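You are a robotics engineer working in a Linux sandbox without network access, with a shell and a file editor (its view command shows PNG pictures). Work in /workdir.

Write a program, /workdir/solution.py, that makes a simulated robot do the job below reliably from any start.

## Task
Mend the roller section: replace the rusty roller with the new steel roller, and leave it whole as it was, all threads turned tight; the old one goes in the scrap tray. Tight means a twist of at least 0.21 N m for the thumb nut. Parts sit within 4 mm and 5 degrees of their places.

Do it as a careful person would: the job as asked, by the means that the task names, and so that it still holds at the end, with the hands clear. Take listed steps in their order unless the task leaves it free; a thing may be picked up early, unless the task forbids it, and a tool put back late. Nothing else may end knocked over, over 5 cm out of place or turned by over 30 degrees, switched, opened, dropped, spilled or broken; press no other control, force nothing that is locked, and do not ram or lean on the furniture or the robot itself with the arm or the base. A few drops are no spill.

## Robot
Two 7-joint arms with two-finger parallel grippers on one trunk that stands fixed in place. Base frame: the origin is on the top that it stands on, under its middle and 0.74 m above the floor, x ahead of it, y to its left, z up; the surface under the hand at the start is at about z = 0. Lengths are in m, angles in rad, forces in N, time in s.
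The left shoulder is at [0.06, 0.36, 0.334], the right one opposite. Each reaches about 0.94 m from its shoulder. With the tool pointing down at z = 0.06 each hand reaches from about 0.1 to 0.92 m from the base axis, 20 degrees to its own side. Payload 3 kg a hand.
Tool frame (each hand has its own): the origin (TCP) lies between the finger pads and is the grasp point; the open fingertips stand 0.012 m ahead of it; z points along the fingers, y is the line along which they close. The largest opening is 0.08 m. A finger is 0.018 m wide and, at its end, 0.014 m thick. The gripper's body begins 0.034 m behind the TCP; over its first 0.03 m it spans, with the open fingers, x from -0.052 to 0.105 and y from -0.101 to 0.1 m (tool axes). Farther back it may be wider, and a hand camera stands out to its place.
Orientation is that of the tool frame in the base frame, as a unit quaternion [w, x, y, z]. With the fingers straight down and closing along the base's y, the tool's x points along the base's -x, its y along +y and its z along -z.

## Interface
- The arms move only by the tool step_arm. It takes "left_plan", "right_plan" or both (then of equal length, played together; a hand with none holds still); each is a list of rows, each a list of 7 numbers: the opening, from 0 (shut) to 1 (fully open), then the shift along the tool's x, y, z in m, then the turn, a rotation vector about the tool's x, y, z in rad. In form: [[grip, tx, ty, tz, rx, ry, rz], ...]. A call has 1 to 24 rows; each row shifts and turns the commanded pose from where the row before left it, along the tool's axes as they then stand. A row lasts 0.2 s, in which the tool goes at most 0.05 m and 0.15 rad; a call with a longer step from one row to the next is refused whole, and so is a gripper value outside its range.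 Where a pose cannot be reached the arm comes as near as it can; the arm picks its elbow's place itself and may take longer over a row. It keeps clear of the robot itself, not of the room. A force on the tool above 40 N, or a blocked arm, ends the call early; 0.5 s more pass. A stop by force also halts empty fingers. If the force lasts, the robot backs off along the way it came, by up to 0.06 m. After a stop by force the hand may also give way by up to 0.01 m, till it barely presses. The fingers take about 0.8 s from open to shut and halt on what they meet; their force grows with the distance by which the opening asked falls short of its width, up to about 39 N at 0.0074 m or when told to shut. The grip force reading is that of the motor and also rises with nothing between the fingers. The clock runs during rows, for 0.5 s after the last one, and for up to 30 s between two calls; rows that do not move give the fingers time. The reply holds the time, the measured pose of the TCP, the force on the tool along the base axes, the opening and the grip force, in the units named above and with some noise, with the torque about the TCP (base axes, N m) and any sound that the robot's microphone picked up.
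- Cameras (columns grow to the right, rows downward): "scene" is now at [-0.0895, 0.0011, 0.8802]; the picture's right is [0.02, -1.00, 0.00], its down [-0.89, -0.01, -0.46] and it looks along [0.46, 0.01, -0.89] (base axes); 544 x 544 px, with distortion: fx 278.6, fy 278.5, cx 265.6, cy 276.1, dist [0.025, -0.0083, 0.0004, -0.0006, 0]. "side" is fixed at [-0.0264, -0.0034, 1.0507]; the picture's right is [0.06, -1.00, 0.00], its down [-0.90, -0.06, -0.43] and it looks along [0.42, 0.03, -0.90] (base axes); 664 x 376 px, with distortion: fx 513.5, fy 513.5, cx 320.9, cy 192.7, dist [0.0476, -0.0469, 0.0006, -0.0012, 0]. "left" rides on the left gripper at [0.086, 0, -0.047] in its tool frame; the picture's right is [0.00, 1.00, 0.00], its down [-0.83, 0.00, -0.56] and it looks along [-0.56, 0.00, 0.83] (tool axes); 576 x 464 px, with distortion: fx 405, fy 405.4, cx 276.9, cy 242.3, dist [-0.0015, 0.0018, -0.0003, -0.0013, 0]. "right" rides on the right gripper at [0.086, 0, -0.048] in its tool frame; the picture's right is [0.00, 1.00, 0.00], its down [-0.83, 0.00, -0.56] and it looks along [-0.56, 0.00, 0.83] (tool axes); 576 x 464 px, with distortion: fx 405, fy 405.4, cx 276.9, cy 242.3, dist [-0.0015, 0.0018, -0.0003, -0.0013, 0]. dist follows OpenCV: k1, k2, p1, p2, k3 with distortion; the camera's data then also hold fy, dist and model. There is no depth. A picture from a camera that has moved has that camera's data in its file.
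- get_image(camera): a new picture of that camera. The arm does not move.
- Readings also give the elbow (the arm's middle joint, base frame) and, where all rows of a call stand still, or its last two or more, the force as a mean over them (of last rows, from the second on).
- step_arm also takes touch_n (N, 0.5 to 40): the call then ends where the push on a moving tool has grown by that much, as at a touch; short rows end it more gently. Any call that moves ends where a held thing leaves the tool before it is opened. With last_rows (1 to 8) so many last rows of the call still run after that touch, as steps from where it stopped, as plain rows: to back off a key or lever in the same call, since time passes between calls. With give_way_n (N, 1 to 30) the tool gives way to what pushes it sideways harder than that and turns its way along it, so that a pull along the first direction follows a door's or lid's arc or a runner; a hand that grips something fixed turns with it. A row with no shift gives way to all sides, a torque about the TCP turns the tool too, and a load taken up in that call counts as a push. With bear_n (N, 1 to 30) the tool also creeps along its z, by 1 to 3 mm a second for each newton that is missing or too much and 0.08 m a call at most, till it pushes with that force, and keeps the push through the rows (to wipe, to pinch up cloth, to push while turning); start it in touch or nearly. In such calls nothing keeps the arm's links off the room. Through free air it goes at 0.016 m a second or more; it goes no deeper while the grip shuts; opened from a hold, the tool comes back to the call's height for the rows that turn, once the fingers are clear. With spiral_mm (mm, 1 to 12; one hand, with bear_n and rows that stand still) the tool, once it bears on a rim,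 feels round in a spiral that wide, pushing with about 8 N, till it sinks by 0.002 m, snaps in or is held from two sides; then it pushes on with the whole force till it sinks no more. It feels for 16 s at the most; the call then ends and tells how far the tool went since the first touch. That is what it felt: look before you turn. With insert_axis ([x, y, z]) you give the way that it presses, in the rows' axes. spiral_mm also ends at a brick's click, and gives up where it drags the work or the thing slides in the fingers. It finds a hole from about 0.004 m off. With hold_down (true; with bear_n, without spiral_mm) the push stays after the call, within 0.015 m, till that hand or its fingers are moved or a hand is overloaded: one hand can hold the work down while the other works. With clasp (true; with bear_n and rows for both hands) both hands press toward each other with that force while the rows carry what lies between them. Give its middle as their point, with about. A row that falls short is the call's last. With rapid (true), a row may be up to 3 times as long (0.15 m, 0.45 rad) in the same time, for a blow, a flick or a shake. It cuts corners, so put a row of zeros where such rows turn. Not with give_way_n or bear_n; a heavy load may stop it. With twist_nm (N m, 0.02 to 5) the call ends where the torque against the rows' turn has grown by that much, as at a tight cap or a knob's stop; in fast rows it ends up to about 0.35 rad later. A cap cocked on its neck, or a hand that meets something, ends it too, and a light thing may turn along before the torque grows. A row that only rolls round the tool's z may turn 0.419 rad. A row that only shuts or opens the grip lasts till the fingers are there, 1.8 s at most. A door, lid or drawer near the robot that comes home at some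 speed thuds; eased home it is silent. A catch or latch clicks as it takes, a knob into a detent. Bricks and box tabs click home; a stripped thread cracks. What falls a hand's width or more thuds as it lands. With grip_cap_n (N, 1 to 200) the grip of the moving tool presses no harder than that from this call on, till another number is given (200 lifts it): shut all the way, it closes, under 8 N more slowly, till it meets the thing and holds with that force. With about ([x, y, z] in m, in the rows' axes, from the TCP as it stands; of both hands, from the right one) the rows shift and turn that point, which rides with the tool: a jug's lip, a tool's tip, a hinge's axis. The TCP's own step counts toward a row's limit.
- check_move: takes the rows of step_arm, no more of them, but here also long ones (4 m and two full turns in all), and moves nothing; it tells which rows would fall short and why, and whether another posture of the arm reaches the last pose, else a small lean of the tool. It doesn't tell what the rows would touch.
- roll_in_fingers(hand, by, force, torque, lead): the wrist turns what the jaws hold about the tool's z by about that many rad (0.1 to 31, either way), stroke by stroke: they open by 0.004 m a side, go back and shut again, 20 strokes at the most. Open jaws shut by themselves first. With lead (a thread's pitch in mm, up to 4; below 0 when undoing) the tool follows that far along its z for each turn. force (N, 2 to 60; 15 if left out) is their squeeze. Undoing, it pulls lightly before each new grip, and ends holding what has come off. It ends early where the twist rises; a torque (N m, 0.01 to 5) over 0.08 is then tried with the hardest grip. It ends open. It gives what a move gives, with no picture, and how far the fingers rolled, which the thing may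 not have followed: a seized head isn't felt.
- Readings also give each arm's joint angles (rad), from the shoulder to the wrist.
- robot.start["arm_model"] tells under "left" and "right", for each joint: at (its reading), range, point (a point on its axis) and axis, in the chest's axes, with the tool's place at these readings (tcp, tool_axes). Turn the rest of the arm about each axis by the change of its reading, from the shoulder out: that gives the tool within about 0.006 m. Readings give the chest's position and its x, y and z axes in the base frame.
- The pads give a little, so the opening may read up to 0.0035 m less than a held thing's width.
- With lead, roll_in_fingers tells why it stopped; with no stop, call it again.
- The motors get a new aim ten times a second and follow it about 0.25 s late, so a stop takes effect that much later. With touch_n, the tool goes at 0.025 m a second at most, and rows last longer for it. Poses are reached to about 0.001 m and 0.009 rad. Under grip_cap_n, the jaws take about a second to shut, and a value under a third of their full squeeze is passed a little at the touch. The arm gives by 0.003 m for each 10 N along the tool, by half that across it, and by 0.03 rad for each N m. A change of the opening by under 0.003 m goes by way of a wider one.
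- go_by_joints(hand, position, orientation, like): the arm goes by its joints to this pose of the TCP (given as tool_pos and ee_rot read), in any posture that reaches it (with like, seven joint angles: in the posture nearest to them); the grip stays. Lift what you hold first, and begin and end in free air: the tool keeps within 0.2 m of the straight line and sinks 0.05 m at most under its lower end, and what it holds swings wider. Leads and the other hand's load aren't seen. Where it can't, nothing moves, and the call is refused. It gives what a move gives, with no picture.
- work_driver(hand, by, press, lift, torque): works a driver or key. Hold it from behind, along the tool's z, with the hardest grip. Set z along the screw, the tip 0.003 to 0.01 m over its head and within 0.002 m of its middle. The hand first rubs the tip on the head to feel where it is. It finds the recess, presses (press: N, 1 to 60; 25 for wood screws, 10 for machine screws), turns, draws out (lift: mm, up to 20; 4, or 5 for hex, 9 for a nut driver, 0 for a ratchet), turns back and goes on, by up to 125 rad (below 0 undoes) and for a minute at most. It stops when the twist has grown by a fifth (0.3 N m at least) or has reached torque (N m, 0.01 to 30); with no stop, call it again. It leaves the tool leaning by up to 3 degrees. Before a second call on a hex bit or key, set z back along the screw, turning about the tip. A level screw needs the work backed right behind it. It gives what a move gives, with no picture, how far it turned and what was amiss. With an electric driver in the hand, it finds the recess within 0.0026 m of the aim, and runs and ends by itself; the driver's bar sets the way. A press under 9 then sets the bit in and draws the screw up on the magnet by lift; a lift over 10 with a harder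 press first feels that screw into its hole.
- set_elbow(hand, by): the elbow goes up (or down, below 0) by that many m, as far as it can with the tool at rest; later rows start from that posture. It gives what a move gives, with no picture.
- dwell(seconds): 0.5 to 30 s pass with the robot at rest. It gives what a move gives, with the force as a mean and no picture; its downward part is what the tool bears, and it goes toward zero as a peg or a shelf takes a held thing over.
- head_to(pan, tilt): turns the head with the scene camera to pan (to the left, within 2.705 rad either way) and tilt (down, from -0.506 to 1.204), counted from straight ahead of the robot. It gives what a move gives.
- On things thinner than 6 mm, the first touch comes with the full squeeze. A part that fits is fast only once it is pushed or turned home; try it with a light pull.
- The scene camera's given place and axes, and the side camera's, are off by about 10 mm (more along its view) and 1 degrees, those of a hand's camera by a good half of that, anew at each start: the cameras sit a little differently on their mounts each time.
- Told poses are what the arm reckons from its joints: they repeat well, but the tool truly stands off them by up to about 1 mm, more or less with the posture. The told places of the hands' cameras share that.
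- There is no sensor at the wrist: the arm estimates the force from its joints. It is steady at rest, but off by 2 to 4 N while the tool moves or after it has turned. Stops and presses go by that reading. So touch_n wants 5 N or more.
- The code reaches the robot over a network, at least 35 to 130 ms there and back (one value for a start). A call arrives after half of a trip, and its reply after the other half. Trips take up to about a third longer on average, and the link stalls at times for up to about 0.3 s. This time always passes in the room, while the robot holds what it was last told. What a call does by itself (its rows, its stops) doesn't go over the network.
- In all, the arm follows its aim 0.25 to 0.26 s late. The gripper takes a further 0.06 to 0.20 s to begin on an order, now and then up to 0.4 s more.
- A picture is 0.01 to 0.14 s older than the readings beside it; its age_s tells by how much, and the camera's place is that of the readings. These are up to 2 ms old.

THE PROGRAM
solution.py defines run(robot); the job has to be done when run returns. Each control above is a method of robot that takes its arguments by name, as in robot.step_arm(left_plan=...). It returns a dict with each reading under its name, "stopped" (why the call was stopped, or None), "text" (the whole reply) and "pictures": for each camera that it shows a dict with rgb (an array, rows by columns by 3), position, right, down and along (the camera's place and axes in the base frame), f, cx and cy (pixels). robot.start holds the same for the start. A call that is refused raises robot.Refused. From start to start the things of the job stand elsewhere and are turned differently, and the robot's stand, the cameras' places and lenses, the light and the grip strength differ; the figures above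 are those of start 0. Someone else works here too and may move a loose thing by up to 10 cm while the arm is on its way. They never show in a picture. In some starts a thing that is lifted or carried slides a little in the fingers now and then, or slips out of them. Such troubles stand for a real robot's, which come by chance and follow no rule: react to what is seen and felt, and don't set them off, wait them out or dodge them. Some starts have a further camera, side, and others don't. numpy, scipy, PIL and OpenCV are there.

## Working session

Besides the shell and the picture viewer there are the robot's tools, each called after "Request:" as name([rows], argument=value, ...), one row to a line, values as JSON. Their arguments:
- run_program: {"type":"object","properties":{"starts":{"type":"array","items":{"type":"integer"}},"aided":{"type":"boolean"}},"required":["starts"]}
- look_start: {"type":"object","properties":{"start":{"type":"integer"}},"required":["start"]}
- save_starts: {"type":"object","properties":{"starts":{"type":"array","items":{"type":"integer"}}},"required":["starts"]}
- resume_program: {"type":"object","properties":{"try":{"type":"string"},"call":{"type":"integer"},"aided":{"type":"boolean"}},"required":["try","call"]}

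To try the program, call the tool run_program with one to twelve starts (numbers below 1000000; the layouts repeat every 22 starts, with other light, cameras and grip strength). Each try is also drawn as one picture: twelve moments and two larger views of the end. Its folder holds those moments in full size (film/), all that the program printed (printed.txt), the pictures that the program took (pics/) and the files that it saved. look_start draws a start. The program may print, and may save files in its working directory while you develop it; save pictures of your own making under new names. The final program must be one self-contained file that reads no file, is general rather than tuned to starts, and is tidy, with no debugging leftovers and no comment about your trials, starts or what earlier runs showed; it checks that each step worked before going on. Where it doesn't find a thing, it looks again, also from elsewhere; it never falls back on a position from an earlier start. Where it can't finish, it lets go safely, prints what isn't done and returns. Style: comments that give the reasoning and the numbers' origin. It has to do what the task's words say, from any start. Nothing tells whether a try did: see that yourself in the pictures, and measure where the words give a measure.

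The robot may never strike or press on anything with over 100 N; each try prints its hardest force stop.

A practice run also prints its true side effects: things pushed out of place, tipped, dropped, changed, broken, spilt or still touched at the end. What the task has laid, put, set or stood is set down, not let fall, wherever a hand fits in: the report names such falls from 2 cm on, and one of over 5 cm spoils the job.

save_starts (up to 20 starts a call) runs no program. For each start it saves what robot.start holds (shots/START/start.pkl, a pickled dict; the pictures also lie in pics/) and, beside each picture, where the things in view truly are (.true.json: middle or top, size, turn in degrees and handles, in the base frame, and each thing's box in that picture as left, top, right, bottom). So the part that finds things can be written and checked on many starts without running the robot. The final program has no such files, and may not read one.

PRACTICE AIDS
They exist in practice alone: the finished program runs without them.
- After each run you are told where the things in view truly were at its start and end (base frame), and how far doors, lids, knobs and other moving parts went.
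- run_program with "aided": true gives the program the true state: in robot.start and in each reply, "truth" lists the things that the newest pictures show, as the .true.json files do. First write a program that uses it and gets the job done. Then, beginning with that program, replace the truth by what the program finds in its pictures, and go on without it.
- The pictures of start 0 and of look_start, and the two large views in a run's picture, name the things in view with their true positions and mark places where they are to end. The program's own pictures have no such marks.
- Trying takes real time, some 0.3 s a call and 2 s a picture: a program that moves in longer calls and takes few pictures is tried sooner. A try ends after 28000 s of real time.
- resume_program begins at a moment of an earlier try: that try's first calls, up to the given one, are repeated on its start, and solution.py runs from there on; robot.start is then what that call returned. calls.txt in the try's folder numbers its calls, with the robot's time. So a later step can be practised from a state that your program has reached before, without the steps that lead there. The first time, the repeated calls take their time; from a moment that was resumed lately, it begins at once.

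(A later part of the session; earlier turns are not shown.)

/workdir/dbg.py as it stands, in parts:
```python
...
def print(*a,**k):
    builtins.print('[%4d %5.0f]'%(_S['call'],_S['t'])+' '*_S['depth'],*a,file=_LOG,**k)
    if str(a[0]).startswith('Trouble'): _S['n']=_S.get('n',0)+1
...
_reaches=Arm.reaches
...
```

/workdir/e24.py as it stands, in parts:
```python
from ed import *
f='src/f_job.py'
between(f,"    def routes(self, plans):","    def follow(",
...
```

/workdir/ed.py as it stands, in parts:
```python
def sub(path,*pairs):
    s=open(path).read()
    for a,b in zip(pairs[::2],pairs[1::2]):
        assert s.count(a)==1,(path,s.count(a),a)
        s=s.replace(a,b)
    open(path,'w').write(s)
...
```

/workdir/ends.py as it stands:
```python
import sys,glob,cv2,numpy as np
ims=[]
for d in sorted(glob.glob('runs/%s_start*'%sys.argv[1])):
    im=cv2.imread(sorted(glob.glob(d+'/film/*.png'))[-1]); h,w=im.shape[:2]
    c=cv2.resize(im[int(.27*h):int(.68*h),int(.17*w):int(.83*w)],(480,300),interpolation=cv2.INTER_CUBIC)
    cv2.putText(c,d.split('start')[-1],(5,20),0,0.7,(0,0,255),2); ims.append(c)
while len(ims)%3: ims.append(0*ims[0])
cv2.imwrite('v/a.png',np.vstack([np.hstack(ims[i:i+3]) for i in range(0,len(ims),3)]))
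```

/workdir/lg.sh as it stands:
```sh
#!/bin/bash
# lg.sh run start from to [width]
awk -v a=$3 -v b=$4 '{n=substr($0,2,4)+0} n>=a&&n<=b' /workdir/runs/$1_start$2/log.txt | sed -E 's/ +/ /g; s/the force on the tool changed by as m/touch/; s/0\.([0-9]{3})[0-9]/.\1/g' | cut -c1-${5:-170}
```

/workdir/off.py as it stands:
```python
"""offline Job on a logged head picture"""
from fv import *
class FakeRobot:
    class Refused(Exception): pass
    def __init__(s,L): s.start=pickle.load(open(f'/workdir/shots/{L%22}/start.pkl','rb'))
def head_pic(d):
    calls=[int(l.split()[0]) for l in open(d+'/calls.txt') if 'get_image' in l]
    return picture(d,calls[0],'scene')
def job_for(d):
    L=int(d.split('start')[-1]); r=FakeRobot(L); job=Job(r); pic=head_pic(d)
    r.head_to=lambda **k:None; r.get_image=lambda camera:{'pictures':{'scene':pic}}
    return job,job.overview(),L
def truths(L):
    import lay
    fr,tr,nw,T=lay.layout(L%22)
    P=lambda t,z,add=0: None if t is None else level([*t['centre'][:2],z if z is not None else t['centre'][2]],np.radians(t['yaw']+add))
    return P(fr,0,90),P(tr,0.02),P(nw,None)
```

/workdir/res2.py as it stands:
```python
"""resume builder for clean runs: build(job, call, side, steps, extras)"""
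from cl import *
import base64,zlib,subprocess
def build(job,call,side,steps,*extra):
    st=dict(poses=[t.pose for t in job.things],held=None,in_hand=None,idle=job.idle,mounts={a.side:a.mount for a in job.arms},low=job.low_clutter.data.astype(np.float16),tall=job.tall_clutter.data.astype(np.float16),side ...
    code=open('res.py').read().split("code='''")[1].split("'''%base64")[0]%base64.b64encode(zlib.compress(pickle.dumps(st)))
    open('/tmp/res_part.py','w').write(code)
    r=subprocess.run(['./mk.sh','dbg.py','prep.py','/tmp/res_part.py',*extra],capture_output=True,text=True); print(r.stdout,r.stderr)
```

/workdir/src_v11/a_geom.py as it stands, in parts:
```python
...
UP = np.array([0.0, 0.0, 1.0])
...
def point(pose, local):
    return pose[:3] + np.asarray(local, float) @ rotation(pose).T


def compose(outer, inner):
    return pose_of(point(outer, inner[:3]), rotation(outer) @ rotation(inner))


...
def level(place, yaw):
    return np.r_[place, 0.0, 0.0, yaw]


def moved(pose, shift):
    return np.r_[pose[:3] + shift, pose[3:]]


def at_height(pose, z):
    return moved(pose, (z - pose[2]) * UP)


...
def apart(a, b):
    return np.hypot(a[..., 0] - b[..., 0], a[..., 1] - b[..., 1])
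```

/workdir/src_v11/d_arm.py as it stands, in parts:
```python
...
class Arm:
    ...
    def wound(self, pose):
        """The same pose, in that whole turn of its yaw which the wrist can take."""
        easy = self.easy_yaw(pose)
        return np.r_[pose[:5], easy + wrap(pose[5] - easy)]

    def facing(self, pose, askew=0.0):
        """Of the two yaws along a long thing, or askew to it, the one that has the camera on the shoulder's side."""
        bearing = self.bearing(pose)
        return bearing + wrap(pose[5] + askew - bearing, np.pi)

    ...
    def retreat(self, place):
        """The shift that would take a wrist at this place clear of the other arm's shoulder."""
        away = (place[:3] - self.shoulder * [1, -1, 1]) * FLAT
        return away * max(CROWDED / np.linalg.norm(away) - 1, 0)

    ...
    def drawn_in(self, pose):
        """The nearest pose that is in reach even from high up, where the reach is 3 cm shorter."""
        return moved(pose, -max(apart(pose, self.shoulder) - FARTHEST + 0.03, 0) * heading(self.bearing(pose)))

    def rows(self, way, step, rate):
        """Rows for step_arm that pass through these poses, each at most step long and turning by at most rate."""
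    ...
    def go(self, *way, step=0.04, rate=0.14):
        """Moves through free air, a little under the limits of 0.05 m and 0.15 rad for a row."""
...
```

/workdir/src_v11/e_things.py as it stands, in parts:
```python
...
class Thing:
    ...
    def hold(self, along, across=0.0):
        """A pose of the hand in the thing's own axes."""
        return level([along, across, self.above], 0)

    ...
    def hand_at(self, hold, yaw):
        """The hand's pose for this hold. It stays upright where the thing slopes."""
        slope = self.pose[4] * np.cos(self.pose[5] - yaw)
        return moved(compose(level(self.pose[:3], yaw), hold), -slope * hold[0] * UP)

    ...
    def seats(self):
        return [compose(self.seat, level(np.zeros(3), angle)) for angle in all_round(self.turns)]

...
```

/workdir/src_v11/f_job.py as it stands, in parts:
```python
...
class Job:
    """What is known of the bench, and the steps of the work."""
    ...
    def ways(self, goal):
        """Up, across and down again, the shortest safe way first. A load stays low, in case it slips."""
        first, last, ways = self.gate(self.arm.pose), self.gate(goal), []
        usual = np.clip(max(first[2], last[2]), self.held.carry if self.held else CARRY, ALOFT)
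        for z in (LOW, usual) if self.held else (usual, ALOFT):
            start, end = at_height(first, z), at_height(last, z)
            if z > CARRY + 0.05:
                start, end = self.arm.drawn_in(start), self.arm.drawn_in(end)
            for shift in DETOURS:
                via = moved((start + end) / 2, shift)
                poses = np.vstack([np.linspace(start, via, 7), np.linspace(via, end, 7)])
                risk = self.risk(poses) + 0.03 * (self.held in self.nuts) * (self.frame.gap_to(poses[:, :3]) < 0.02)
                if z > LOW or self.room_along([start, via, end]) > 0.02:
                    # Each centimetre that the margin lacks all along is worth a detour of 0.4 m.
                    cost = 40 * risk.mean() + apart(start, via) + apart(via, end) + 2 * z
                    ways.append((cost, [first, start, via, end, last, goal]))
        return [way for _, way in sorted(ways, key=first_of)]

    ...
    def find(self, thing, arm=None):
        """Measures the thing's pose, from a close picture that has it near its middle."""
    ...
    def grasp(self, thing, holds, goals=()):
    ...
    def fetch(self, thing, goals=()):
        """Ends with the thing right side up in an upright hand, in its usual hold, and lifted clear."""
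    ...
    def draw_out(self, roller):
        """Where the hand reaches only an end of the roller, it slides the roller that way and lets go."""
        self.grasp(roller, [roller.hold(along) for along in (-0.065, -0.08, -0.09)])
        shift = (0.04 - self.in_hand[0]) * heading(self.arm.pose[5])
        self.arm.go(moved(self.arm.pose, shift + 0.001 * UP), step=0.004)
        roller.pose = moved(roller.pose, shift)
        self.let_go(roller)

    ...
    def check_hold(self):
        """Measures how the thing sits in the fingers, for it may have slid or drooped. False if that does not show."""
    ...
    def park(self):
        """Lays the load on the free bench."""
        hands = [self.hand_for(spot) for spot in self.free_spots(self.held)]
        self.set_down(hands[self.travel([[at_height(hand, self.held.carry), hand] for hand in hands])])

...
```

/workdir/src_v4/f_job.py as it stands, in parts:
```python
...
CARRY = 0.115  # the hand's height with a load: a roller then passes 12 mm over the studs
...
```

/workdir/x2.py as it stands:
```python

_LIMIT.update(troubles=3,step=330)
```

```bash
cd /workdir && python ends.py 052 && cp v/a.png v/ends52.png; cat r323.py | head -40; cat runs/052_start375/printed.txt; awk '{print $4}' runs/052_start375/calls.txt | uniq -c | awk '{n+=$1; printf "%s:%s(%d) ", n,substr($2,1,5),$1}' | cut -c1-6000
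```

```text
from res2 import *
d='runs/043_start323'; job=clean_job(d); K=job.keepers[0]; K.handled=True
job.new.pose=job.old.pose; job.old.pose=level([0.267,-0.454,0.024],1.57)
job.nuts[0].pose=level([0.347,-0.36,0.0075],0); job.nuts[1].pose=level([0.362,0.04,0.0075],0)
K.pose=level([0.39,0.21,0.007],2.3)
if len(sys.argv)>1:
  for c in (423,426,438,450,453):
    hand_view(job,d,c); v=job.look(K); t=time.process_time()
    s,p=job.best_fit(v,K,np.array([0.36,0.17,0.007]),0.2,0.003)
    print(c,round(s,2),p,job.measure(v,K,p)[0],'cpu %.1f'%(time.process_time()-t))
build(job,423,'left','fetch:keeper0','x2.py')
Trouble: neither arm reaches the new roller.
Trouble: neither arm reaches the new roller.
Trouble: the keeper is no longer where it was.
1:step_(1) 5:go_by(4) 6:step_(1) 9:go_by(3) 10:head_(1) 11:get_i(1) 15:go_by(4) 16:check(1) 17:step_(1) 18:get_i(1) 19:check(1) 20:step_(1) 21:get_i(1) 22:check(1) 23:step_(1) 24:get_i(1) 25:check(1) 27:step_(2) 28:get_i(1) 29:check(1) 30:step_(1) 31:get_i(1) 32:check(1) 33:step_(1) 34:get_i(1) 35:step_(1) 43:go_by(8) 44:check(1) 45:step_(1) 46:get_i(1) 47:check(1) 48:step_(1) 49:get_i(1) 50:check(1) 51:step_(1) 52:get_i(1) 53:check(1) 55:step_(2) 56:get_i(1) 57:check(1) 58:step_(1) 59:get_i(1) 60:check(1) 61:step_(1) 62:get_i(1) 63:check(1) 65:step_(2) 66:get_i(1) 67:step_(1) 75:go_by(8) 76:check(1) 77:step_(1) 78:get_i(1) 79:check(1) 80:step_(1) 81:get_i(1) 82:check(1) 83:step_(1) 84:get_i(1) 127:step_(43) 128:check(1) 134:step_(6) 135:check(1) 136:step_(1) 137:get_i(1) 138:step_(1) 146:go_by(8) 147:check(1) 148:step_(1) 149:get_i(1) 150:check(1) 151:step_(1) 152:get_i(1) 196:step_(44) 197:check(1) 203:step_(6) 204:check(1) 206:step_(2) 207:get_i(1) 208:check(1) 209:step_(1) 210:get_i(1) 211:check(1) 212:step_(1) 213:get_i(1) 229:step_(16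) 230:get_i(1) 231:check(1) 238:step_(7) 239:check(1) 241:step_(2) 242:get_i(1) 243:step_(1) 251:go_by(8) 252:check(1) 253:step_(1) 254:get_i(1) 255:check(1) 256:step_(1) 257:get_i(1) 273:step_(16) 274:get_i(1) 275:check(1) 282:step_(7) 283:check(1) 284:step_(1) 285:get_i(1) 286:check(1) 287:step_(1) 288:get_i(1) 289:check(1) 290:step_(1) 291:get_i(1) 307:step_(16) 308:check(1) 309:step_(1) 311:get_i(2) 317:step_(6) 318:check(1) 319:step_(1) 320:get_i(1) 321:step_(1) 329:go_by(8) 330:check(1) 331:step_(1) 332:get_i(1) 362:check(30) 363:step_(1) 371:go_by(8) 372:check(1) 373:step_(1) 374:get_i(1) 404:check(30) 407:step_(3) 415:go_by(8) 416:check(1) 417:step_(1) 418:get_i(1) 448:check(30) 449:step_(1) 457:go_by(8) 458:check(1) 459:step_(1) 460:get_i(1) 490:check(30) 493:step_(3) 501:go_by(8) 502:check(1) 503:step_(1) 504:get_i(1) 517:check(13) 518:step_(1) 519:get_i(1) 527:step_(8) 528:check(1) 529:step_(1) 530:get_i(1) 531:check(1) 532:step_(1) 533:get_i(1) 544:step_(11) 545:check(1) 547:step_(2) 549:get_i(2) 560:step_(11) 561:check(1) 563:step_(2) 564:get_i(1) 565:check(1) 566:step_(1) 567:get_i(1) 568:check(1) 570:step_(2) 571:get_i(1) 587:step_(16) 588:check(1) 590:step_(2) 592:get_i(2) 602:step_(10) 603:check(1) 604:step_(1) 605:get_i(1) 606:step_(1) 613:go_by(7) 614:check(1) 615:step_(1) 616:get_i(1) 617:check(1) 618:step_(1) 619:get_i(1) 621:step_(2) 622:check(1) 623:step_(1) 624:get_i(1) 625:check(1) 626:step_(1) 627:get_i(1) 628:check(1) 629:step_(1) 630:get_i(1) 646:step_(16) 647:check(1) 648:step_(1) 650:get_i(2) 661:step_(11) 662:check(1) 663:step_(1) 664:get_i(1) 665:check(1) 666:step_(1) 667:get_i(1) 668:check(1) 669:step_(1) 670:get_i(1) 686:step_(16) 687:check(1) 688:step_(1) 690:get_i(2) 702:step_(12) 703:roll_(1) 706:step_(3) 707:roll_(1) 709:step_(2) 710:roll_(1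) 712:step_(2) 713:check(1) 714:step_(1) 715:get_i(1) 716:step_(1) 724:go_by(8) 725:check(1) 726:step_(1) 727:get_i(1) 728:check(1) 730:step_(2) 731:get_i(1) 747:step_(16) 748:check(1) 754:step_(6) 756:get_i(2) 769:step_(13) 770:roll_(1) 772:step_(2) 773:roll_(1) 775:step_(2) 776:roll_(1) 778:step_(2) 779:roll_(1) 781:step_(2) 782:check(1) 783:step_(1) 784:get_i(1) 785:step_(1) 789:go_by(4) 
```

View /workdir/v/ends52.png

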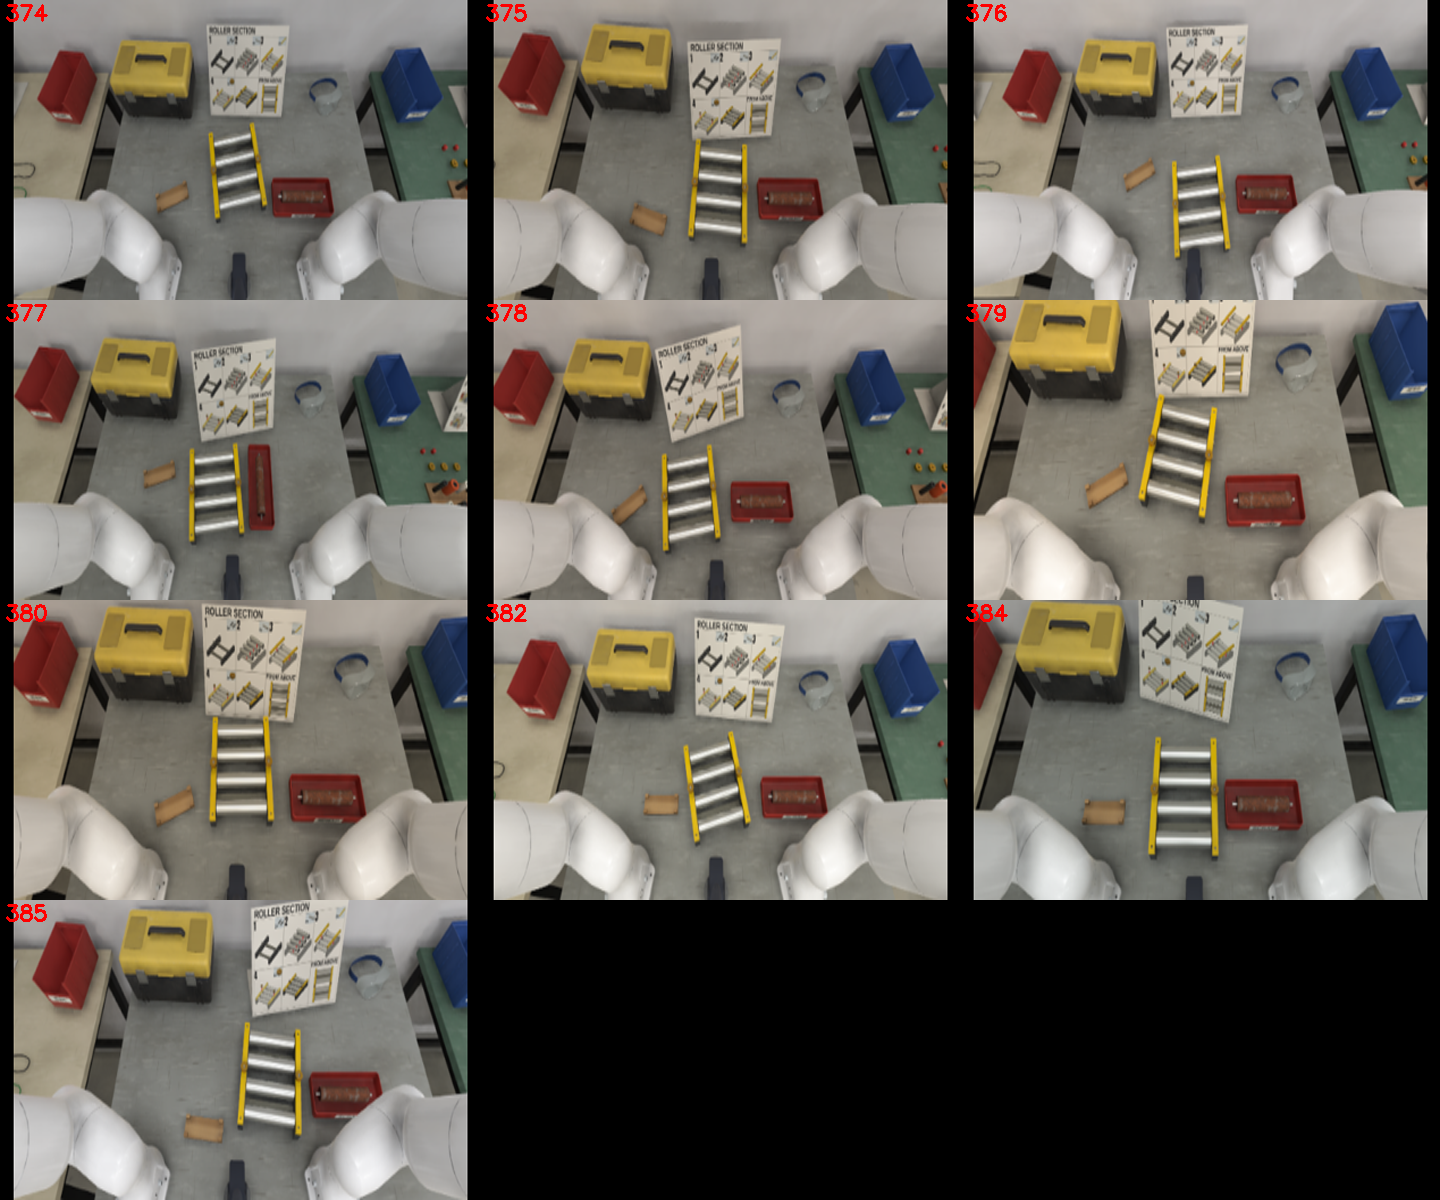

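```bash
cd /workdir && for d in runs/0[2-5]*_start*; do n=${d##*start}; if [ -f $d/log.txt ] && grep -q "draw_out" $d/log.txt; then echo "$d L$((n%22)) unreach: $(grep -c unreachable $d/log.txt) $(grep -A22 draw_out $d/log.txt | grep -m1 'grasp new' | sed -E 's/ +/ /g' | cut -c1-200)"; fi; done | tail -30; python - <<'EOF'
from off import *
for L in range(22):
    fr,tr,nw=truths(L); r=FakeRobot(L); job=Job(r); a,b=job.arms
    e=point(nw,[[-0.09,0,0],[0,0,0],[0.09,0,0]])
    print(L,nw[[0,1,5]].round(2),'left',apart(e,a.shoulder).round(3),'right',apart(e,b.shoulder).round(3), a.shoulder.round(3))
EOF
```

```text
runs/035_start199 L1 unreach: 12 [ 346 697] grasp new roller [ 0.1794 0.2039 0.0335 -0.0019 0.004 1.3198] in [ 0.09 0. -0.005 -0. -0.001 0. ] gap 0.0395 F 38.3 q [ 1.4 0.6 -0.1 2.1 0.1 0.5 -0. ]
runs/035_start212 L14 unreach: 12 [ 367 709] grasp new roller [ 0.1849 0.1961 0.0329 -0.0016 0.0013 1.3598] in [ 0.09 0. -0.005 -0. -0.001 -0. ] gap 0.0395 F 36.3 q [ 1.3 0.6 0. 2.1 -0. 0.4 0. ]
runs/041_start243 L1 unreach: 12 [ 356 686] grasp new roller [ 0.1799 0.2032 0.0333 0.0032 -0.0025 1.3282] in [ 0.09 -0. -0.005 -0. -0.004 0. ] gap 0.0396 F 32.9 q [ 1.4 0.6 -0. 2.1 0. 0.4 0. ]
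runs/041_start256 L14 unreach: 12 [ 348 674] grasp new roller [ 0.1869 0.1938 0.0323 0.0006 -0.0056 1.3654] in [ 0.09 0. -0.005 0. -0.004 0. ] gap 0.0398 F 41.5 q [ 1.2 0.6 0.1 2.1 -0.2 0.4 0.1]
runs/046_start346 L16 unreach: 0 
runs/046_start350 L20 unreach: 0 
runs/050_start368 L16 unreach: 0 [ 655 1432] grasp new roller [ 0.1645 -0.0812 0.0801 0.0023 0.0033 1.2398] in [ 0.08 0. -0.03 -0. 0.317 -0. ] gap 0.0396 F 41.9 q [ 1.8 -0.1 -0.7 3. -0.2 0.2 0.1]
runs/050_start372 L20 unreach: 6 [ 526 1010] grasp new roller [ 0.4002 -0.4265 0.0244 0.0001 -0.0028 -1.6161] in [ 0.05 0. -0.005 0. 0.001 3.142] gap 0.0396 F 42.7 q [-0.4 0.3 0. 2.8 -0.5 0. 1.8]
0 [ 0.27  0.34 -1.24] left [0.197 0.214 0.262] right [0.811 0.737 0.666] [0.06  0.36  0.334]
1 [ 0.2   0.29 -1.82] left [0.165 0.158 0.197] right [0.756 0.666 0.576] [0.06  0.36  0.334]
2 [ 0.34  0.3  -1.12] left [0.244 0.29  0.354] right [0.775 0.714 0.658] [0.06  0.36  0.334]
3 [ 0.36  0.39 -1.29] left [0.295 0.298 0.327] right [0.878 0.805 0.736] [0.06  0.36  0.334]
4 [ 0.26  0.43 -0.98] left [0.204 0.207 0.246] right [0.875 0.812 0.755] [0.06  0.36  0.334]
5 [ 0.32  0.35 -1.15] left [0.236 0.26  0.309] right [0.827 0.76  0.698] [0.06  0.36  0.334]
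6 [ 0.24  0.27 -1.2 ] left [0.153 0.207 0.28 ] right [0.728 0.655 0.586] [0.06  0.36  0.334]
7 [ 0.33  0.28 -1.34] left [0.251 0.284 0.339] right [0.765 0.69  0.62 ] [0.06  0.36  0.334]
8 [0.4  0.34 1.62] left [0.362 0.342 0.345] right [0.706 0.784 0.864] [0.06  0.36  0.334]
9 [ 0.35  0.38 -1.33] left [0.286 0.287 0.314] right [0.871 0.796 0.724] [0.06  0.36  0.334]
10 [0.39 0.33 1.69] left [0.359 0.328 0.32 ] right [0.685 0.76  0.837] [0.06  0.36  0.334]
11 [ 0.18  0.14 -1.66] left [0.18  0.249 0.328] right [0.602 0.513 0.424] [0.06  0.36  0.334]
12 [0.42 0.46 2.01] left [0.4   0.375 0.37 ] right [0.837 0.894 0.955] [0.06  0.36  0.334]
13 [ 0.22  0.33 -2.18] left [0.216 0.163 0.151] right [0.792 0.707 0.625] [0.06  0.36  0.334]
14 [ 0.2   0.28 -1.78] left [0.164 0.164 0.208] right [0.749 0.659 0.569] [0.06  0.36  0.334]
15 [0.17 0.18 1.52] left [0.296 0.217 0.152] right [0.458 0.547 0.636] [0.06  0.36  0.334]
16 [ 0.42  0.26 -0.21] left [0.282 0.372 0.462] right [0.689 0.712 0.745] [0.06  0.36  0.334]
17 [ 0.16  0.14 -2.09] left [0.198 0.236 0.298] right [0.6   0.514 0.43 ] [0.06  0.36  0.334]
18 [ 0.26  0.29 -1.29] left [0.181 0.216 0.278] right [0.758 0.682 0.609] [0.06  0.36  0.334]
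19 [0.46 0.36 0.75] left [0.335 0.395 0.465] right [0.737 0.822 0.908] [0.06  0.36  0.334]
20 [ 0.4   0.34 -2.02] left [0.382 0.339 0.316] right [0.865 0.775 0.685] [0.06  0.36  0.334]
21 [ 0.14  0.16 -1.57] left [0.134 0.214 0.3  ] right [0.615 0.526 0.437] [0.06  0.36  0.334]
```

```bash
cd /workdir && for d in runs/0[3-5]*_start*; do n=${d##*start}; L=$((n%22)); if [ -f $d/log.txt ] && [ $L = 13 -o $L = 4 -o $L = 0 -o $L = 1 -o $L = 14 ]; then echo "$d L$L unreach: $(grep -c unreachable $d/log.txt)"; grep 'grasp new' $d/log.txt | sed -E 's/ +/ /g' | cut -c1-190; fi; done | tail -50; ./lg.sh 041 243 320 360 150; grep -rn "meet\|other arm\|itself" runs/*/printed.txt 2>/dev/null | cut -c1-260 | head
```

```text
runs/030_start180 L4 unreach: 0
[ 350 630] grasp new roller [ 0.2827 0.3876 0.0335 -0.0045 -0.0001 2.1651] in [ 0.05 0. -0.005 0. 0.003 -0. ] gap 0.0396 F 36.1 q [ 1.3 1.2 0. 1. -0. 1. -0.9]
[ 379 667] grasp new roller [ 0.2801 0.3907 0.0323 -0.0001 0.0045 2.1544] in [ 0.05 0. -0.005 0. 0.003 0. ] gap 0.0396 F 35.6 q [ 1.3 1.2 -0. 0.9 0. 1. -0.9]
runs/035_start199 L1 unreach: 12
[ 346 697] grasp new roller [ 0.1794 0.2039 0.0335 -0.0019 0.004 1.3198] in [ 0.09 0. -0.005 -0. -0.001 0. ] gap 0.0395 F 38.3 q [ 1.4 0.6 -0.1 2.1 0.1 0.5 -0. ]
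[ 369 727] grasp new roller [ 0.1762 0.1943 0.0322 -0.0068 -0.0023 1.3142] in [ 0.05 -0. -0.005 0. 0.001 -0. ] gap 0.0395 F 38.1 q [ 1.5 0.6 -0.1 2.1 0.1 0.4 -0. ]
runs/035_start211 L13 unreach: 27
[ 340 642] grasp new roller [ 0.2491 0.369 0.0331 -0.0027 -0.0009 4.0948] in [ 0.05 0. -0.005 -0. 0. -0. ] gap 0.0397 F 40.1 q [ 1. 1.1 0.4 1.2 -0.5 0.9 -2.6]
runs/035_start212 L14 unreach: 12
[ 367 709] grasp new roller [ 0.1849 0.1961 0.0329 -0.0016 0.0013 1.3598] in [ 0.09 0. -0.005 -0. -0.001 -0. ] gap 0.0395 F 36.3 q [ 1.3 0.6 0. 2.1 -0. 0.4 0. ]
[ 387 733] grasp new roller [0.182 0.1866 0.0337 0.0025 0.0031 1.3598] in [ 0.05 0. -0.005 -0. -0.001 0. ] gap 0.0395 F 35.4 q [ 1.3 0.6 0. 2.2 0. 0.4 -0. ]
runs/039_start242 L0 unreach: 3
[ 351 702] grasp new roller [ 0.2891 0.298 0.033 0.0039 -0.0021 1.9062] in [ 0.05 0. -0.005 -0. -0.002 0. ] gap 0.0396 F 42.2 q [ 1.3 0.9 -0. 1.6 0.1 0.7 -0.7]
runs/041_start243 L1 unreach: 12
[ 356 686] grasp new roller [ 0.1799 0.2032 0.0333 0.0032 -0.0025 1.3282] in [ 0.09 -0. -0.005 -0. -0.004 0. ] gap 0.0396 F 32.9 q [ 1.4 0.6 -0. 2.1 0. 0.4 0. ]
[ 379 716] grasp new roller [0.1787 0.1935 0.0331 0.0012 0.0016 1.3242] in [ 0.05 0. -0.005 -0. -0.004 0. ] gap 0.0396 F 33.3 q [ 1.4 0.6 -0.1 2.1 0.1 0.4 -0. ]
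runs/041_start246 L4 unreach: 0
[ 326 644] grasp new roller [ 0.2837 0.3872 0.0331 -0.0044 -0.0046 2.1624] in [ 0.05 0. -0.005 -0. 0.001 -0. ] gap 0.0396 F 45.2 q [ 1.3 1.2 -0.1 1. 0.1 1. -0.9]
runs/041_start255 L13 unreach: 3
[ 370 701] grasp new roller [ 0.2492 0.3696 0.0335 0.0018 -0.0009 4.0841] in [ 0.05 -0. -0.005 0. -0.003 3.142] gap 0.0394 F 44.6 q [ 1.1 1.1 0.4 1.2 -0.4 0.9 -2.6]
runs/041_start256 L14 unreach: 12
[ 348 674] grasp new roller [ 0.1869 0.1938 0.0323 0.0006 -0.0056 1.3654] in [ 0.09 0. -0.005 0. -0.004 0. ] gap 0.0398 F 41.5 q [ 1.2 0.6 0.1 2.1 -0.2 0.4 0.1]
[ 371 701] grasp new roller [0.1859 0.1852 0.0331 0.0041 0.0019 1.3598] in [ 0.05 0. -0.005 0. -0.003 0. ] gap 0.0398 F 41.4 q [ 1.2 0.6 0.1 2.2 -0.1 0.4 0.1]
runs/046_start330 L0 unreach: 0
runs/046_start331 L1 unreach: 0
runs/046_start334 L4 unreach: 915
runs/046_start344 L14 unreach: 0
[ 327 659] measure new roller 0.79 [ .200 .290 .025 0. -.002 1.3242] d [ 0.3 -0.2 0.4 0. -1.1 0.6] ERR [-1.3 -0.5 -2.1] -0.1 tilt 0 | 0:10/40 1:8/8 2:
[ 327 659] best_fit new roller 0.79 [ .200 .290 0.026 0. -.002 1.3242] ERR [-1.3 -0.5 -2. ] -0.1 tilt 0
[ 328 659] unreachable right [ 0.249 0.001 0.05 -0.001 -0. 4.643]
[ 329 659] unreachable right [ 0.249 0.001 0.05 -0.001 -0. 4.643]
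[ 330 659] unreachable right [ 0.249 0.001 0.05 -0.001 -0. 4.643]
[ 331 659] unreachable right [ 0.25 0.016 0.05 -0.001 -0. 4.643]
[ 332 659] unreachable right [ 0.25 0.016 0.05 -0.001 -0. 4.643]
[ 333 659] unreachable right [ 0.25 0.016 0.05 -0.001 -0. 4.643]
[ 334 659] unreachable right [ 0.249 0.001 0.05 -0.001 -0. 4.643]
[ 335 659] unreachable right [ 0.249 0.001 0.05 -0.001 -0. 4.643]
[ 336 659] unreachable right [ 0.249 0.001 0.05 -0.001 -0. 4.643]
[ 337 659] unreachable right [ 0.25 0.016 0.05 -0.001 -0. 4.643]
[ 338 659] unreachable right [ 0.25 0.016 0.05 -0.001 -0. 4.643]
[ 339 659] unreachable right [ 0.25 0.016 0.05 -0.001 -0. 4.643]
[ 339 659] draw_out new roller right
[ 342 674] measure new roller 0.96 [ .201 .290 .028 0. -.004 1.3227] d [ 1.1 -0.3 2.6 0. -2.1 -1.6] ERR [-0.3 -0.8 0.6] -0.2 tilt 0 | 0:31/31 2:31/31 
[ 356 686] grasp new roller [ .179 .203 .033 .003 -.002 1.3282] in [ 0.09 -0. -0.005 -0. -0.004 0. ] gap .039 F 32.9 q [ 1.4 0.6 -0. 2.1 0. 0.4 0. ]
runs/010_start1/printed.txt:11:{'stopped': None, 'text': 'right hand would fall short: row 1, 2 (row 1: the arm would meet the other arm; short by 0.263 m and 0.035 rad; no clear posture reaches the last pose from here)', 'right hand would fall short': 'row 1,
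runs/010_start13/printed.txt:11:{'stopped': None, 'text': 'right hand would fall short: row 1, 2 (row 1: the arm would meet the other arm; short by 0.234 m and 0.349 rad; no clear posture reaches the last pose from here)', 'right hand would fall short': 'row 1
runs/010_start4/printed.txt:11:{'stopped': None, 'text': 'right hand would fall short: row 1, 2 (row 1: the arm would meet the other arm; short by 0.138 m and 0.0 rad; no clear posture reaches the last pose from here)', 'right hand would fall short': 'row 1, 2
runs/011_start1/printed.txt:6:0.03 0 right hand would fall short: row 2, 3 (row 2: the arm would meet the other arm; short by 0.041 m and 0.0 rad; no clear posture reaches the last pose from here; it does wi
runs/011_start1/printed.txt:7:0.03 0.15 right hand would fall short: row 3 (row 3: the arm would meet the robot's body; short by 0.078 m and 0.0 rad; no clear posture reaches the last pose from here; it does wi
runs/011_start1/printed.txt:8:0.03 0.3 right hand would fall short: row 3 (row 3: the arm would meet the robot's body; short by 0.067 m and 0.0 rad; no clear posture reaches the last pose from here; it does wi
runs/011_start1/printed.txt:9:0.05 0 right hand would fall short: row 2, 3 (row 2: the arm would meet the other arm; short by 0.021 m and 0.0 rad; no clear posture reaches the last pose from here; it does wi
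runs/011_start1/printed.txt:10:0.05 0.15 right hand would fall short: row 3 (row 3: the arm would meet the robot's body; short by 0.076 m and 0.0 rad; no clear posture reaches the last pose from here; it does wi
runs/011_start1/printed.txt:11:0.05 0.3 right hand would fall short: row 3 (row 3: the arm would meet the robot's body; short by 0.061 m and 0.0 rad; no clear posture reaches the last pose from here; it does wi
runs/011_start11/printed.txt:16:0.03 0 left hand would fall short: row 2, 3 (row 2: the arm would meet the other arm; short by 0.034 m and 0.0 rad; no clear posture reaches the last pose from here)
```

```bash
cd /workdir && cat > e25.py <<'EOF'
from ed import *
sub('src/f_job.py',
"""        self.grasp(roller, [roller.hold(along) for along in (-0.065, -0.08, -0.09)])
""",
"""        holds = [roller.hold(along) for along in (-0.065, -0.08, -0.09)]
        # Beyond the cradle's end the hand has room to lean about the roller, which takes its wrist 5 cm aside.
        self.grasp(roller, holds + [compose(np.r_[0, 0, 0, roll, 0, 0], holds[-1]) for roll in (0.25, -0.25)])
""")
EOF
python e25.py && cat > x4.py <<'EOF'

def _only(self,thing):
    self.fetch(thing,[compose(self.frame.pose,s) for s in thing.seats()])
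    self.check_hold()
    self.park()
    arm=self.arm
    arm.go(level([0.3,0.15,0.15],1.3))
    for roll in (0,0.25):
        out=[]
        for x,y in ((0.18,0.2),(0.18,0.21),(0.18,0.23),(0.18,0.25),(0.2,0.27),(0.16,0.21),(0.22,0.3)):
            p=np.r_[x,y,0.033,roll,0,1.4]
            out.append(int(_reaches(arm,[at_height(p,CARRY),p])))
        print('reach',roll,out)
Job.steps=lambda self:iter([(lambda t:_only(self,t),self.new)])
EOF
./mk.sh dbg.py x4.py
```

```text
1921 solution.py
```

Request:
run_program(starts=[375,388], aided=true)

```text
start 375: the program ran to its end; ended at 305 s after 172 calls; force stops 0; side effects: none; picture: runs/053_start375/film.png
truly, at the start (base frame, m): roller section frame middle [0.283, -0.036, 0.039], turned -94.0 degrees; steel roller middle [0.171, -0.028, 0.045], turned -94.0 degrees; steel roller middle [0.202, 0.291, 0.028], turned -104.0 degrees; steel roller middle [0.321, -0.039, 0.045], turned -94.0 degrees; steel roller middle [0.396, -0.044, 0.045], turned -94.0 degrees; yellow keeper bar middle [0.292, 0.078, 0.057], turned -94.0 degrees; yellow keeper bar middle [0.275, -0.15, 0.057], turned -94.0 degrees; thumb nut middle [0.292, 0.078, 0.072], turned -94.0 degrees; thumb nut middle [0.275, -0.15, 0.072], turned -94.0 degrees; rusty roller middle [0.246, -0.033, 0.045], turned -94.0 degrees; scrap tray top [0.265, -0.365, 0.004], turned -90.0 degrees; tool box lid middle [0.689, 0.42, 0.167], turned to -0.0 degrees (shut 0.0, open 105.0); safety goggles middle [0.68, -0.57, 0.037], turned -65.0 degrees; leaflet middle [0.582, -0.101, 0.133], turned -87.0 degrees; tool box middle [0.69, 0.42, 0.062], turned -92.0 degrees; scrap tray middle [0.265, -0.365, 0.02], turned -90.0 degrees
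truly, at the end (base frame, m): roller section frame middle [0.283, -0.036, 0.039], turned -94.0 degrees; steel roller middle [0.171, -0.028, 0.045], turned -94.0 degrees; steel roller middle [0.399, 0.26, 0.02], turned -104.0 degrees; steel roller middle [0.321, -0.039, 0.045], turned -94.0 degrees; steel roller middle [0.396, -0.044, 0.045], turned -94.0 degrees; yellow keeper bar middle [0.292, 0.078, 0.057], turned -94.0 degrees; yellow keeper bar middle [0.275, -0.15, 0.057], turned -94.0 degrees; thumb nut middle [0.292, 0.078, 0.072], turned -94.0 degrees; thumb nut middle [0.275, -0.15, 0.072], turned -94.0 degrees; rusty roller middle [0.246, -0.033, 0.045], turned -94.0 degrees; scrap tray top [0.265, -0.365, 0.004], turned -90.0 degrees
truly, parts that move: tool box lid turns from 0 (shut) to 105 (open) degrees: -0 at the start, -0 to -0 on the way, -0 at the end
[ 172   305] END cpu 50

start 388: the program ran to its end; ended at 295 s after 168 calls; force stops 0; side effects: none; picture: runs/053_start388/film.png
truly, at the start (base frame, m): roller section frame middle [0.376, -0.003, 0.039], turned -90.0 degrees; steel roller middle [0.263, -0.003, 0.045], turned -90.0 degrees; steel roller middle [0.205, 0.283, 0.028], turned -102.0 degrees; steel roller middle [0.413, -0.003, 0.045], turned -90.0 degrees; steel roller middle [0.488, -0.003, 0.045], turned -90.0 degrees; yellow keeper bar middle [0.376, 0.111, 0.057], turned -90.0 degrees; yellow keeper bar middle [0.376, -0.117, 0.057], turned -90.0 degrees; thumb nut middle [0.376, 0.111, 0.072], turned -90.0 degrees; thumb nut middle [0.376, -0.117, 0.072], turned -90.0 degrees; rusty roller middle [0.338, -0.003, 0.045], turned -90.0 degrees; scrap tray top [0.265, -0.365, 0.004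], turned -90.0 degrees; tool box lid middle [0.689, 0.42, 0.167], turned to -0.0 degrees (shut 0.0, open 105.0); leaflet middle [0.689, -0.054, 0.133], turned -87.0 degrees; scrap tray middle [0.265, -0.365, 0.02], turned -90.0 degrees; tool box middle [0.69, 0.42, 0.062], turned -92.0 degrees; safety goggles middle [0.68, -0.57, 0.037], turned -65.0 degrees
truly, at the end (base frame, m): roller section frame middle [0.374, -0.007, 0.039], turned -88.0 degrees; steel roller middle [0.262, -0.009, 0.045], turned -89.0 degrees; steel roller middle [0.311, 0.307, 0.02], turned -98.0 degrees; steel roller middle [0.411, -0.006, 0.045], turned -88.0 degrees; steel roller middle [0.486, -0.005, 0.045], turned -88.0 degrees; yellow keeper bar middle [0.371, 0.106, 0.057], turned -88.0 degrees; yellow keeper bar middle [0.377, -0.121, 0.057], turned -88.0 degrees; thumb nut middle [0.371, 0.106, 0.072], turned -88.0 degrees; thumb nut middle [0.377, -0.121, 0.072], turned -88.0 degrees; rusty roller middle [0.337, -0.008, 0.045], turned -89.0 degrees; scrap tray top [0.265, -0.365, 0.004], turned -90.0 degrees
truly, parts that move: tool box lid turns from 0 (shut) to 105 (open) degrees: -0 at the start, -0 to -0 on the way, -0 at the end
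[ 168   295] END cpu 49
```

```bash
cd /workdir; ./lg.sh 053 375 66 200 200; echo; ./lg.sh 053 388 66 200 200
```

```text
[ 66 148] measure new roller 0.43 [ .227 .319 .034 -0. .006 1.3145] d [ 9.9 1.1 14.5 -0. 6.1 -7.6] ERR [25.9 28.1 6.5] -0.7 tilt 0 | 0:62/72 1:0/15 2:40/72 3:1/15 4:0/10 5:5/12
[ 66 148] best_fit new roller 0.96 [.203 .291 .027 0. 0. 1.317 ] ERR [ 1.3 0.2 -0.7] -0.5 tilt 0
[ 78 183] measure scrap tray 1.00 [ 0.264 -.365 .019 -.000 .000 1.5742] d [ -2. -17.1 -0.6 -0.3 0.6 29.4] ERR [-1. -0.1 -0.6] 0.2 tilt 0 | 0:236/237
[ 90 214] measure new roller 0.81 [.203 .291 .025 0. .000 1.3185] d [-0.2 0.6 -1.7 -0. 0. 1.5] ERR [ 1.2 0.8 -2.4] -0.5 tilt 0 | 0:13/39 1:8/8 2:39/39 3:8/8 4:6/7 5:8/8
[ 91 214] unreachable right [ 0.25 0.017 0.05 -0. 0. 4.637]
[ 92 214] unreachable right [ 0.25 0.017 0.05 -0. 0. 4.637]
[ 93 214] unreachable right [ 0.25 0.017 0.05 -0. 0. 4.637]
[ 94 214] unreachable right [ 0.249 0.002 0.05 -0. 0. 4.637]
[ 95 214] unreachable right [ 0.249 0.002 0.05 -0. 0. 4.637]
[ 96 214] unreachable right [ 0.249 0.002 0.05 -0. 0. 4.637]
[ 97 214] unreachable right [ 0.25 0.017 0.05 -0. 0. 4.637]
[ 98 214] unreachable right [ 0.25 0.017 0.05 -0. 0. 4.637]
[ 99 214] unreachable right [ 0.25 0.017 0.05 -0. 0. 4.637]
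[ 100 214] unreachable right [ 0.249 0.002 0.05 -0. 0. 4.637]
[ 101 214] unreachable right [ 0.249 0.002 0.05 -0. 0. 4.637]
[ 102 214] unreachable right [ 0.249 0.002 0.05 -0. 0. 4.637]
[ 102 214] draw_out new roller right
[ 105 224] measure new roller 0.97 [ .204 .290 0.028 0. -.001 1.3155] d [ 1.2 -0.9 2.4 0. -1.2 -3. ] ERR [ 2.3 -0.1 -0. ] -0.6 tilt 0 | 0:27/29 2:26/26 3:31/31 5:35/37
[ 119 237] grasp new roller [ 0.183 .204 .032 .249 -.002 1.3189] in [ 0.09 0. -0.005 -0.25 -0.001 0. ] gap .039 F 33.8 q [ 1.3 0.6 0. 2.1 0.5 0.5 -0.4]
[ 125 248] measure new roller 0.98 [ .191 .243 0.027 -0. -.001 1.3238] d [ 0. 1.1 -0.9 -0. -0.1 8.3] ERR [ 1.9 0.6 -1. ] -0.1 tilt 0 | 0:64/66 1:14/14 2:67/67 3:13/13 4:9/10 5:10/10
[ 128 254] measure new roller 0.94 [ .191 .243 .028 0. -.002 1.3236] d [ 0.1 -0.3 1.3 0. -0.9 -0.2] ERR [1.9 0.3 0.3] -0.2 tilt 0 | 0:54/54 2:54/54 3:35/35 5:37/48
[ 142 268] grasp new roller [ .180 .195 .033 -.002 -.000 1.3242] in [ 0.05 0. -0.005 -0. -0.002 0. ] gap .039 F 34.0 q [ 1.4 0.6 -0.1 2.1 0.1 0.4 -0. ]
[ 145 270] check_hold new roller True 0.93 [49.5 0.6 -4.9 -0. -0.6 0.2] ERR [ 0.3 -0.1 0.3] -0.5 tilt 0 | 0:32/33 2:25/32 3:51/51 5:64/67
[ 145 270] park right
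[ 145 270] free_spots new roller [0.4 0.26 1.3172] room 0.163
[ 149 285] stop: touch z .025 F [-1.0, 0.2, -2.6] grip .039 33.8
[ 150 286] stop: touch z .025 F [-1.3, 1.0, -1.0] grip .039 33.7
[ 160 290] reach 0 [1, 1, 0, 0, 0, 1, 0]
[ 167 290] reach 0.25 [1, 1, 1, 0, 0, 1, 0]
[ 172 305] END cpu 50

[ 67 147] measure new roller 0.68 [ .204 .286 .023 -0. -.009 1.3813] d [-1.9 -4.9 3.4 -0. -9.2 8.4] ERR [-0.9 3.1 -4.6] 1.1 tilt 0 | 0:31/38 1:8/8 2:29/38 3:2/8 4:1/4 5:7/12
[ 67 147] best_fit new roller 0.82 [ .203 .284 .025 -0. -.004 1.3553] ERR [-1.9 1.6 -2.1] -0.3 tilt 0
[ 79 181] measure scrap tray 1.00 [ .264 -.365 .019 -.000 .000 1.5708] d [10.7 -1.2 -0.8 -0.1 0.4 26. ] ERR [-0.3 -0.2 -0.8] 0.0 tilt 0 | 0:224/224
[ 91 212] measure new roller 0.84 [ .203 .284 .026 0. -.001 1.356 ] d [ 0.3 -0.4 0.8 0. 3.4 0.8] ERR [-1.7 1.2 -1.3] -0.3 tilt 0 | 0:26/38 1:7/8 2:38/38 3:8/8 4:1/4 5:12/12
[ 92 212] unreachable right [ 0.336 -0.052 0.05 0.001 -0. 1.567]
[ 93 212] unreachable right [ 0.336 -0.052 0.05 0.001 -0. 1.567]
[ 94 212] unreachable right [ 0.336 -0.052 0.05 0.001 -0. 1.567]
[ 95 212] unreachable right [ 0.336 -0.037 0.05 0.001 -0. 1.567]
[ 96 212] unreachable right [ 0.336 -0.037 0.05 0.001 -0. 1.567]
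[ 97 212] unreachable right [ 0.336 -0.037 0.05 0.001 -0. 1.567]
[ 98 212] unreachable right [ 0.336 -0.052 0.05 0.001 -0. 1.567]
[ 99 212] unreachable right [ 0.336 -0.052 0.05 0.001 -0. 1.567]
[ 100 212] unreachable right [ 0.336 -0.052 0.05 0.001 -0. 1.567]
[ 101 212] unreachable right [ 0.336 -0.037 0.05 0.001 -0. 1.567]
[ 102 212] unreachable right [ 0.336 -0.037 0.05 0.001 -0. 1.567]
[ 103 212] unreachable right [ 0.336 -0.037 0.05 0.001 -0. 1.567]
[ 103 212] draw_out new roller right
[ 106 220] measure new roller 0.91 [ .204 .282 .028 0. -.000 1.3546] d [ 1.3 -1.7 1.6 0. 0.8 -1.5] ERR [-0.4 -0.5 0.3] -0.4 tilt 0 | 0:29/31 2:28/28 3:34/34 5:30/41
[ 115 230] grasp new roller [ .186 .194 .032 .254 -.006 1.3543] in [ 0.09 0. -0.005 -0.25 -0. 0. ] gap .039 F 39.1 q [ 1.2 0.6 0.1 2.1 0.4 0.5 -0.4]
[ 121 239] measure new roller 0.91 [ 0.186 .241 .027 0. -.003 1.4197] d [-7.9 8.2 -0.7 0. -3.1 65.1] ERR [-1. 0.9 -0.4] -0.7 tilt 0 | 0:59/64 1:10/11 2:63/64 3:15/15 4:3/4 5:17/24
[ 124 243] measure new roller 0.94 [ .186 .241 .028 0. -.002 1.4205] d [ 0.5 -0.7 1. 0. 0.9 0.8] ERR [-0.5 0.1 0.6] -0.6 tilt 0 | 0:60/60 2:60/60 3:38/38 5:42/54
[ 138 256] grasp new roller [ .179 .191 .033 -.002 -0.003 1.4235] in [ 0.05 -0. -0.005 0. -0.002 -0. ] gap .039 F 39.2 q [ 1.3 0.6 0. 2.1 -0. 0.4 -0. ]
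[ 141 259] check_hold new roller True 0.82 [49.7 -0.3 -5.4 -0. 5. -3. ] ERR [-0.4 -0.6 0.5] -0.6 tilt 0 | 0:36/36 2:26/36 3:59/59 5:48/80
[ 141 259] park right
[ 141 259] free_spots new roller [0.31 0.305 1.4205] room 0.161
[ 145 276] stop: touch z .025 F [-0.2, 0.1, -3.3] grip .039 38.8
[ 146 277] stop: touch z .025 F [-0.2, -0.2, -3.9] grip .039 38.6
[ 156 281] reach 0 [1, 1, 0, 0, 0, 1, 0]
[ 163 281] reach 0.25 [1, 1, 1, 0, 0, 1, 0]
[ 168 295] END cpu 49
```

```bash
cd /workdir && cp src_v11/*.py src/ && cat > e26.py <<'EOF'
from ed import *
sub('src/f_job.py',
"""                start, end = self.arm.drawn_in(start), self.arm.drawn_in(end)
""",
"""                # High up the reach is shorter, and the hand's wide body passes the other arm's shoulder.
                start, end = (moved(self.arm.drawn_in(pose), self.arm.retreat(pose)) for pose in (start, end))
""")
EOF
python e26.py && cat > x4.py <<'EOF'

def _only(self,thing):
    arm=self.arms[1]; self.find(thing,arm); print('look pose',arm.pose,arm.joints)
    yaw=arm.facing(thing.pose)
    for along in (-0.1,-0.09,-0.085,-0.08,-0.075,-0.065):
        p=thing.hand_at(thing.hold(along),yaw); q=moved(p,0.035*UP); out=[]
        w=self.ways(q)[0]
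        old=[w[0],w[1],w[2],at_height(q,w[3][2]),q,p]
        far=[w[0],w[1],w[2],moved(w[3],arm.retreat(q)),q,p]
        low=[w[0],w[1],w[2],w[3],at_height(w[3],CARRY),q,p]
        for way in (old,w+[p],far,low):
            t=self.robot.check_move(right_plan=np.array(arm.rows([arm.wound(x) for x in way],1.0,2.0)).tolist())['text']
            out.append(t[t.index('short'):][:70] if 'fall short' in t else 'ok')
        print('reach',along,'%.3f'%apart(p,self.arms[0].shoulder),w[3][:3].round(3),' | '.join(out))
    self.fetch(thing,[compose(self.frame.pose,s) for s in thing.seats()])
    self.park()
Job.steps=lambda self:iter([(lambda t:_only(self,t),self.new)])
EOF
./mk.sh dbg.py x4.py
```

```text
1923 solution.py
```

Request:
run_program(starts=[375], aided=true)

```text
start 375: the program ran to its end; ended at 298 s after 181 calls; force stops 0; side effects: none; picture: runs/054_start375/film.png
truly, at the start (base frame, m): roller section frame middle [0.283, -0.036, 0.039], turned -94.0 degrees; steel roller middle [0.171, -0.028, 0.045], turned -94.0 degrees; steel roller middle [0.202, 0.291, 0.028], turned -104.0 degrees; steel roller middle [0.321, -0.039, 0.045], turned -94.0 degrees; steel roller middle [0.396, -0.044, 0.045], turned -94.0 degrees; yellow keeper bar middle [0.292, 0.078, 0.057], turned -94.0 degrees; yellow keeper bar middle [0.275, -0.15, 0.057], turned -94.0 degrees; thumb nut middle [0.292, 0.078, 0.072], turned -94.0 degrees; thumb nut middle [0.275, -0.15, 0.072], turned -94.0 degrees; rusty roller middle [0.246, -0.033, 0.045], turned -94.0 degrees; scrap tray top [0.265, -0.365, 0.004], turned -90.0 degrees; tool box lid middle [0.689, 0.42, 0.167], turned to -0.0 degrees (shut 0.0, open 105.0); safety goggles middle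 [0.68, -0.57, 0.037], turned -65.0 degrees; leaflet middle [0.582, -0.101, 0.133], turned -87.0 degrees; tool box middle [0.69, 0.42, 0.062], turned -92.0 degrees; scrap tray middle [0.265, -0.365, 0.02], turned -90.0 degrees
truly, at the end (base frame, m): roller section frame middle [0.283, -0.036, 0.039], turned -94.0 degrees; steel roller middle [0.171, -0.028, 0.045], turned -94.0 degrees; steel roller middle [0.399, 0.261, 0.02], turned -104.0 degrees; steel roller middle [0.321, -0.039, 0.045], turned -94.0 degrees; steel roller middle [0.396, -0.044, 0.045], turned -94.0 degrees; yellow keeper bar middle [0.292, 0.078, 0.057], turned -94.0 degrees; yellow keeper bar middle [0.275, -0.15, 0.057], turned -94.0 degrees; thumb nut middle [0.292, 0.078, 0.072], turned -94.0 degrees; thumb nut middle [0.275, -0.15, 0.072], turned -94.0 degrees; rusty roller middle [0.246, -0.033, 0.045], turned -94.0 degrees; scrap tray top [0.265, -0.365, 0.004], turned -90.0 degrees
truly, parts that move: tool box lid turns from 0 (shut) to 105 (open) degrees: -0 at the start, -0 to -0 on the way, -0 at the end
[ 181   298] END cpu 46
```

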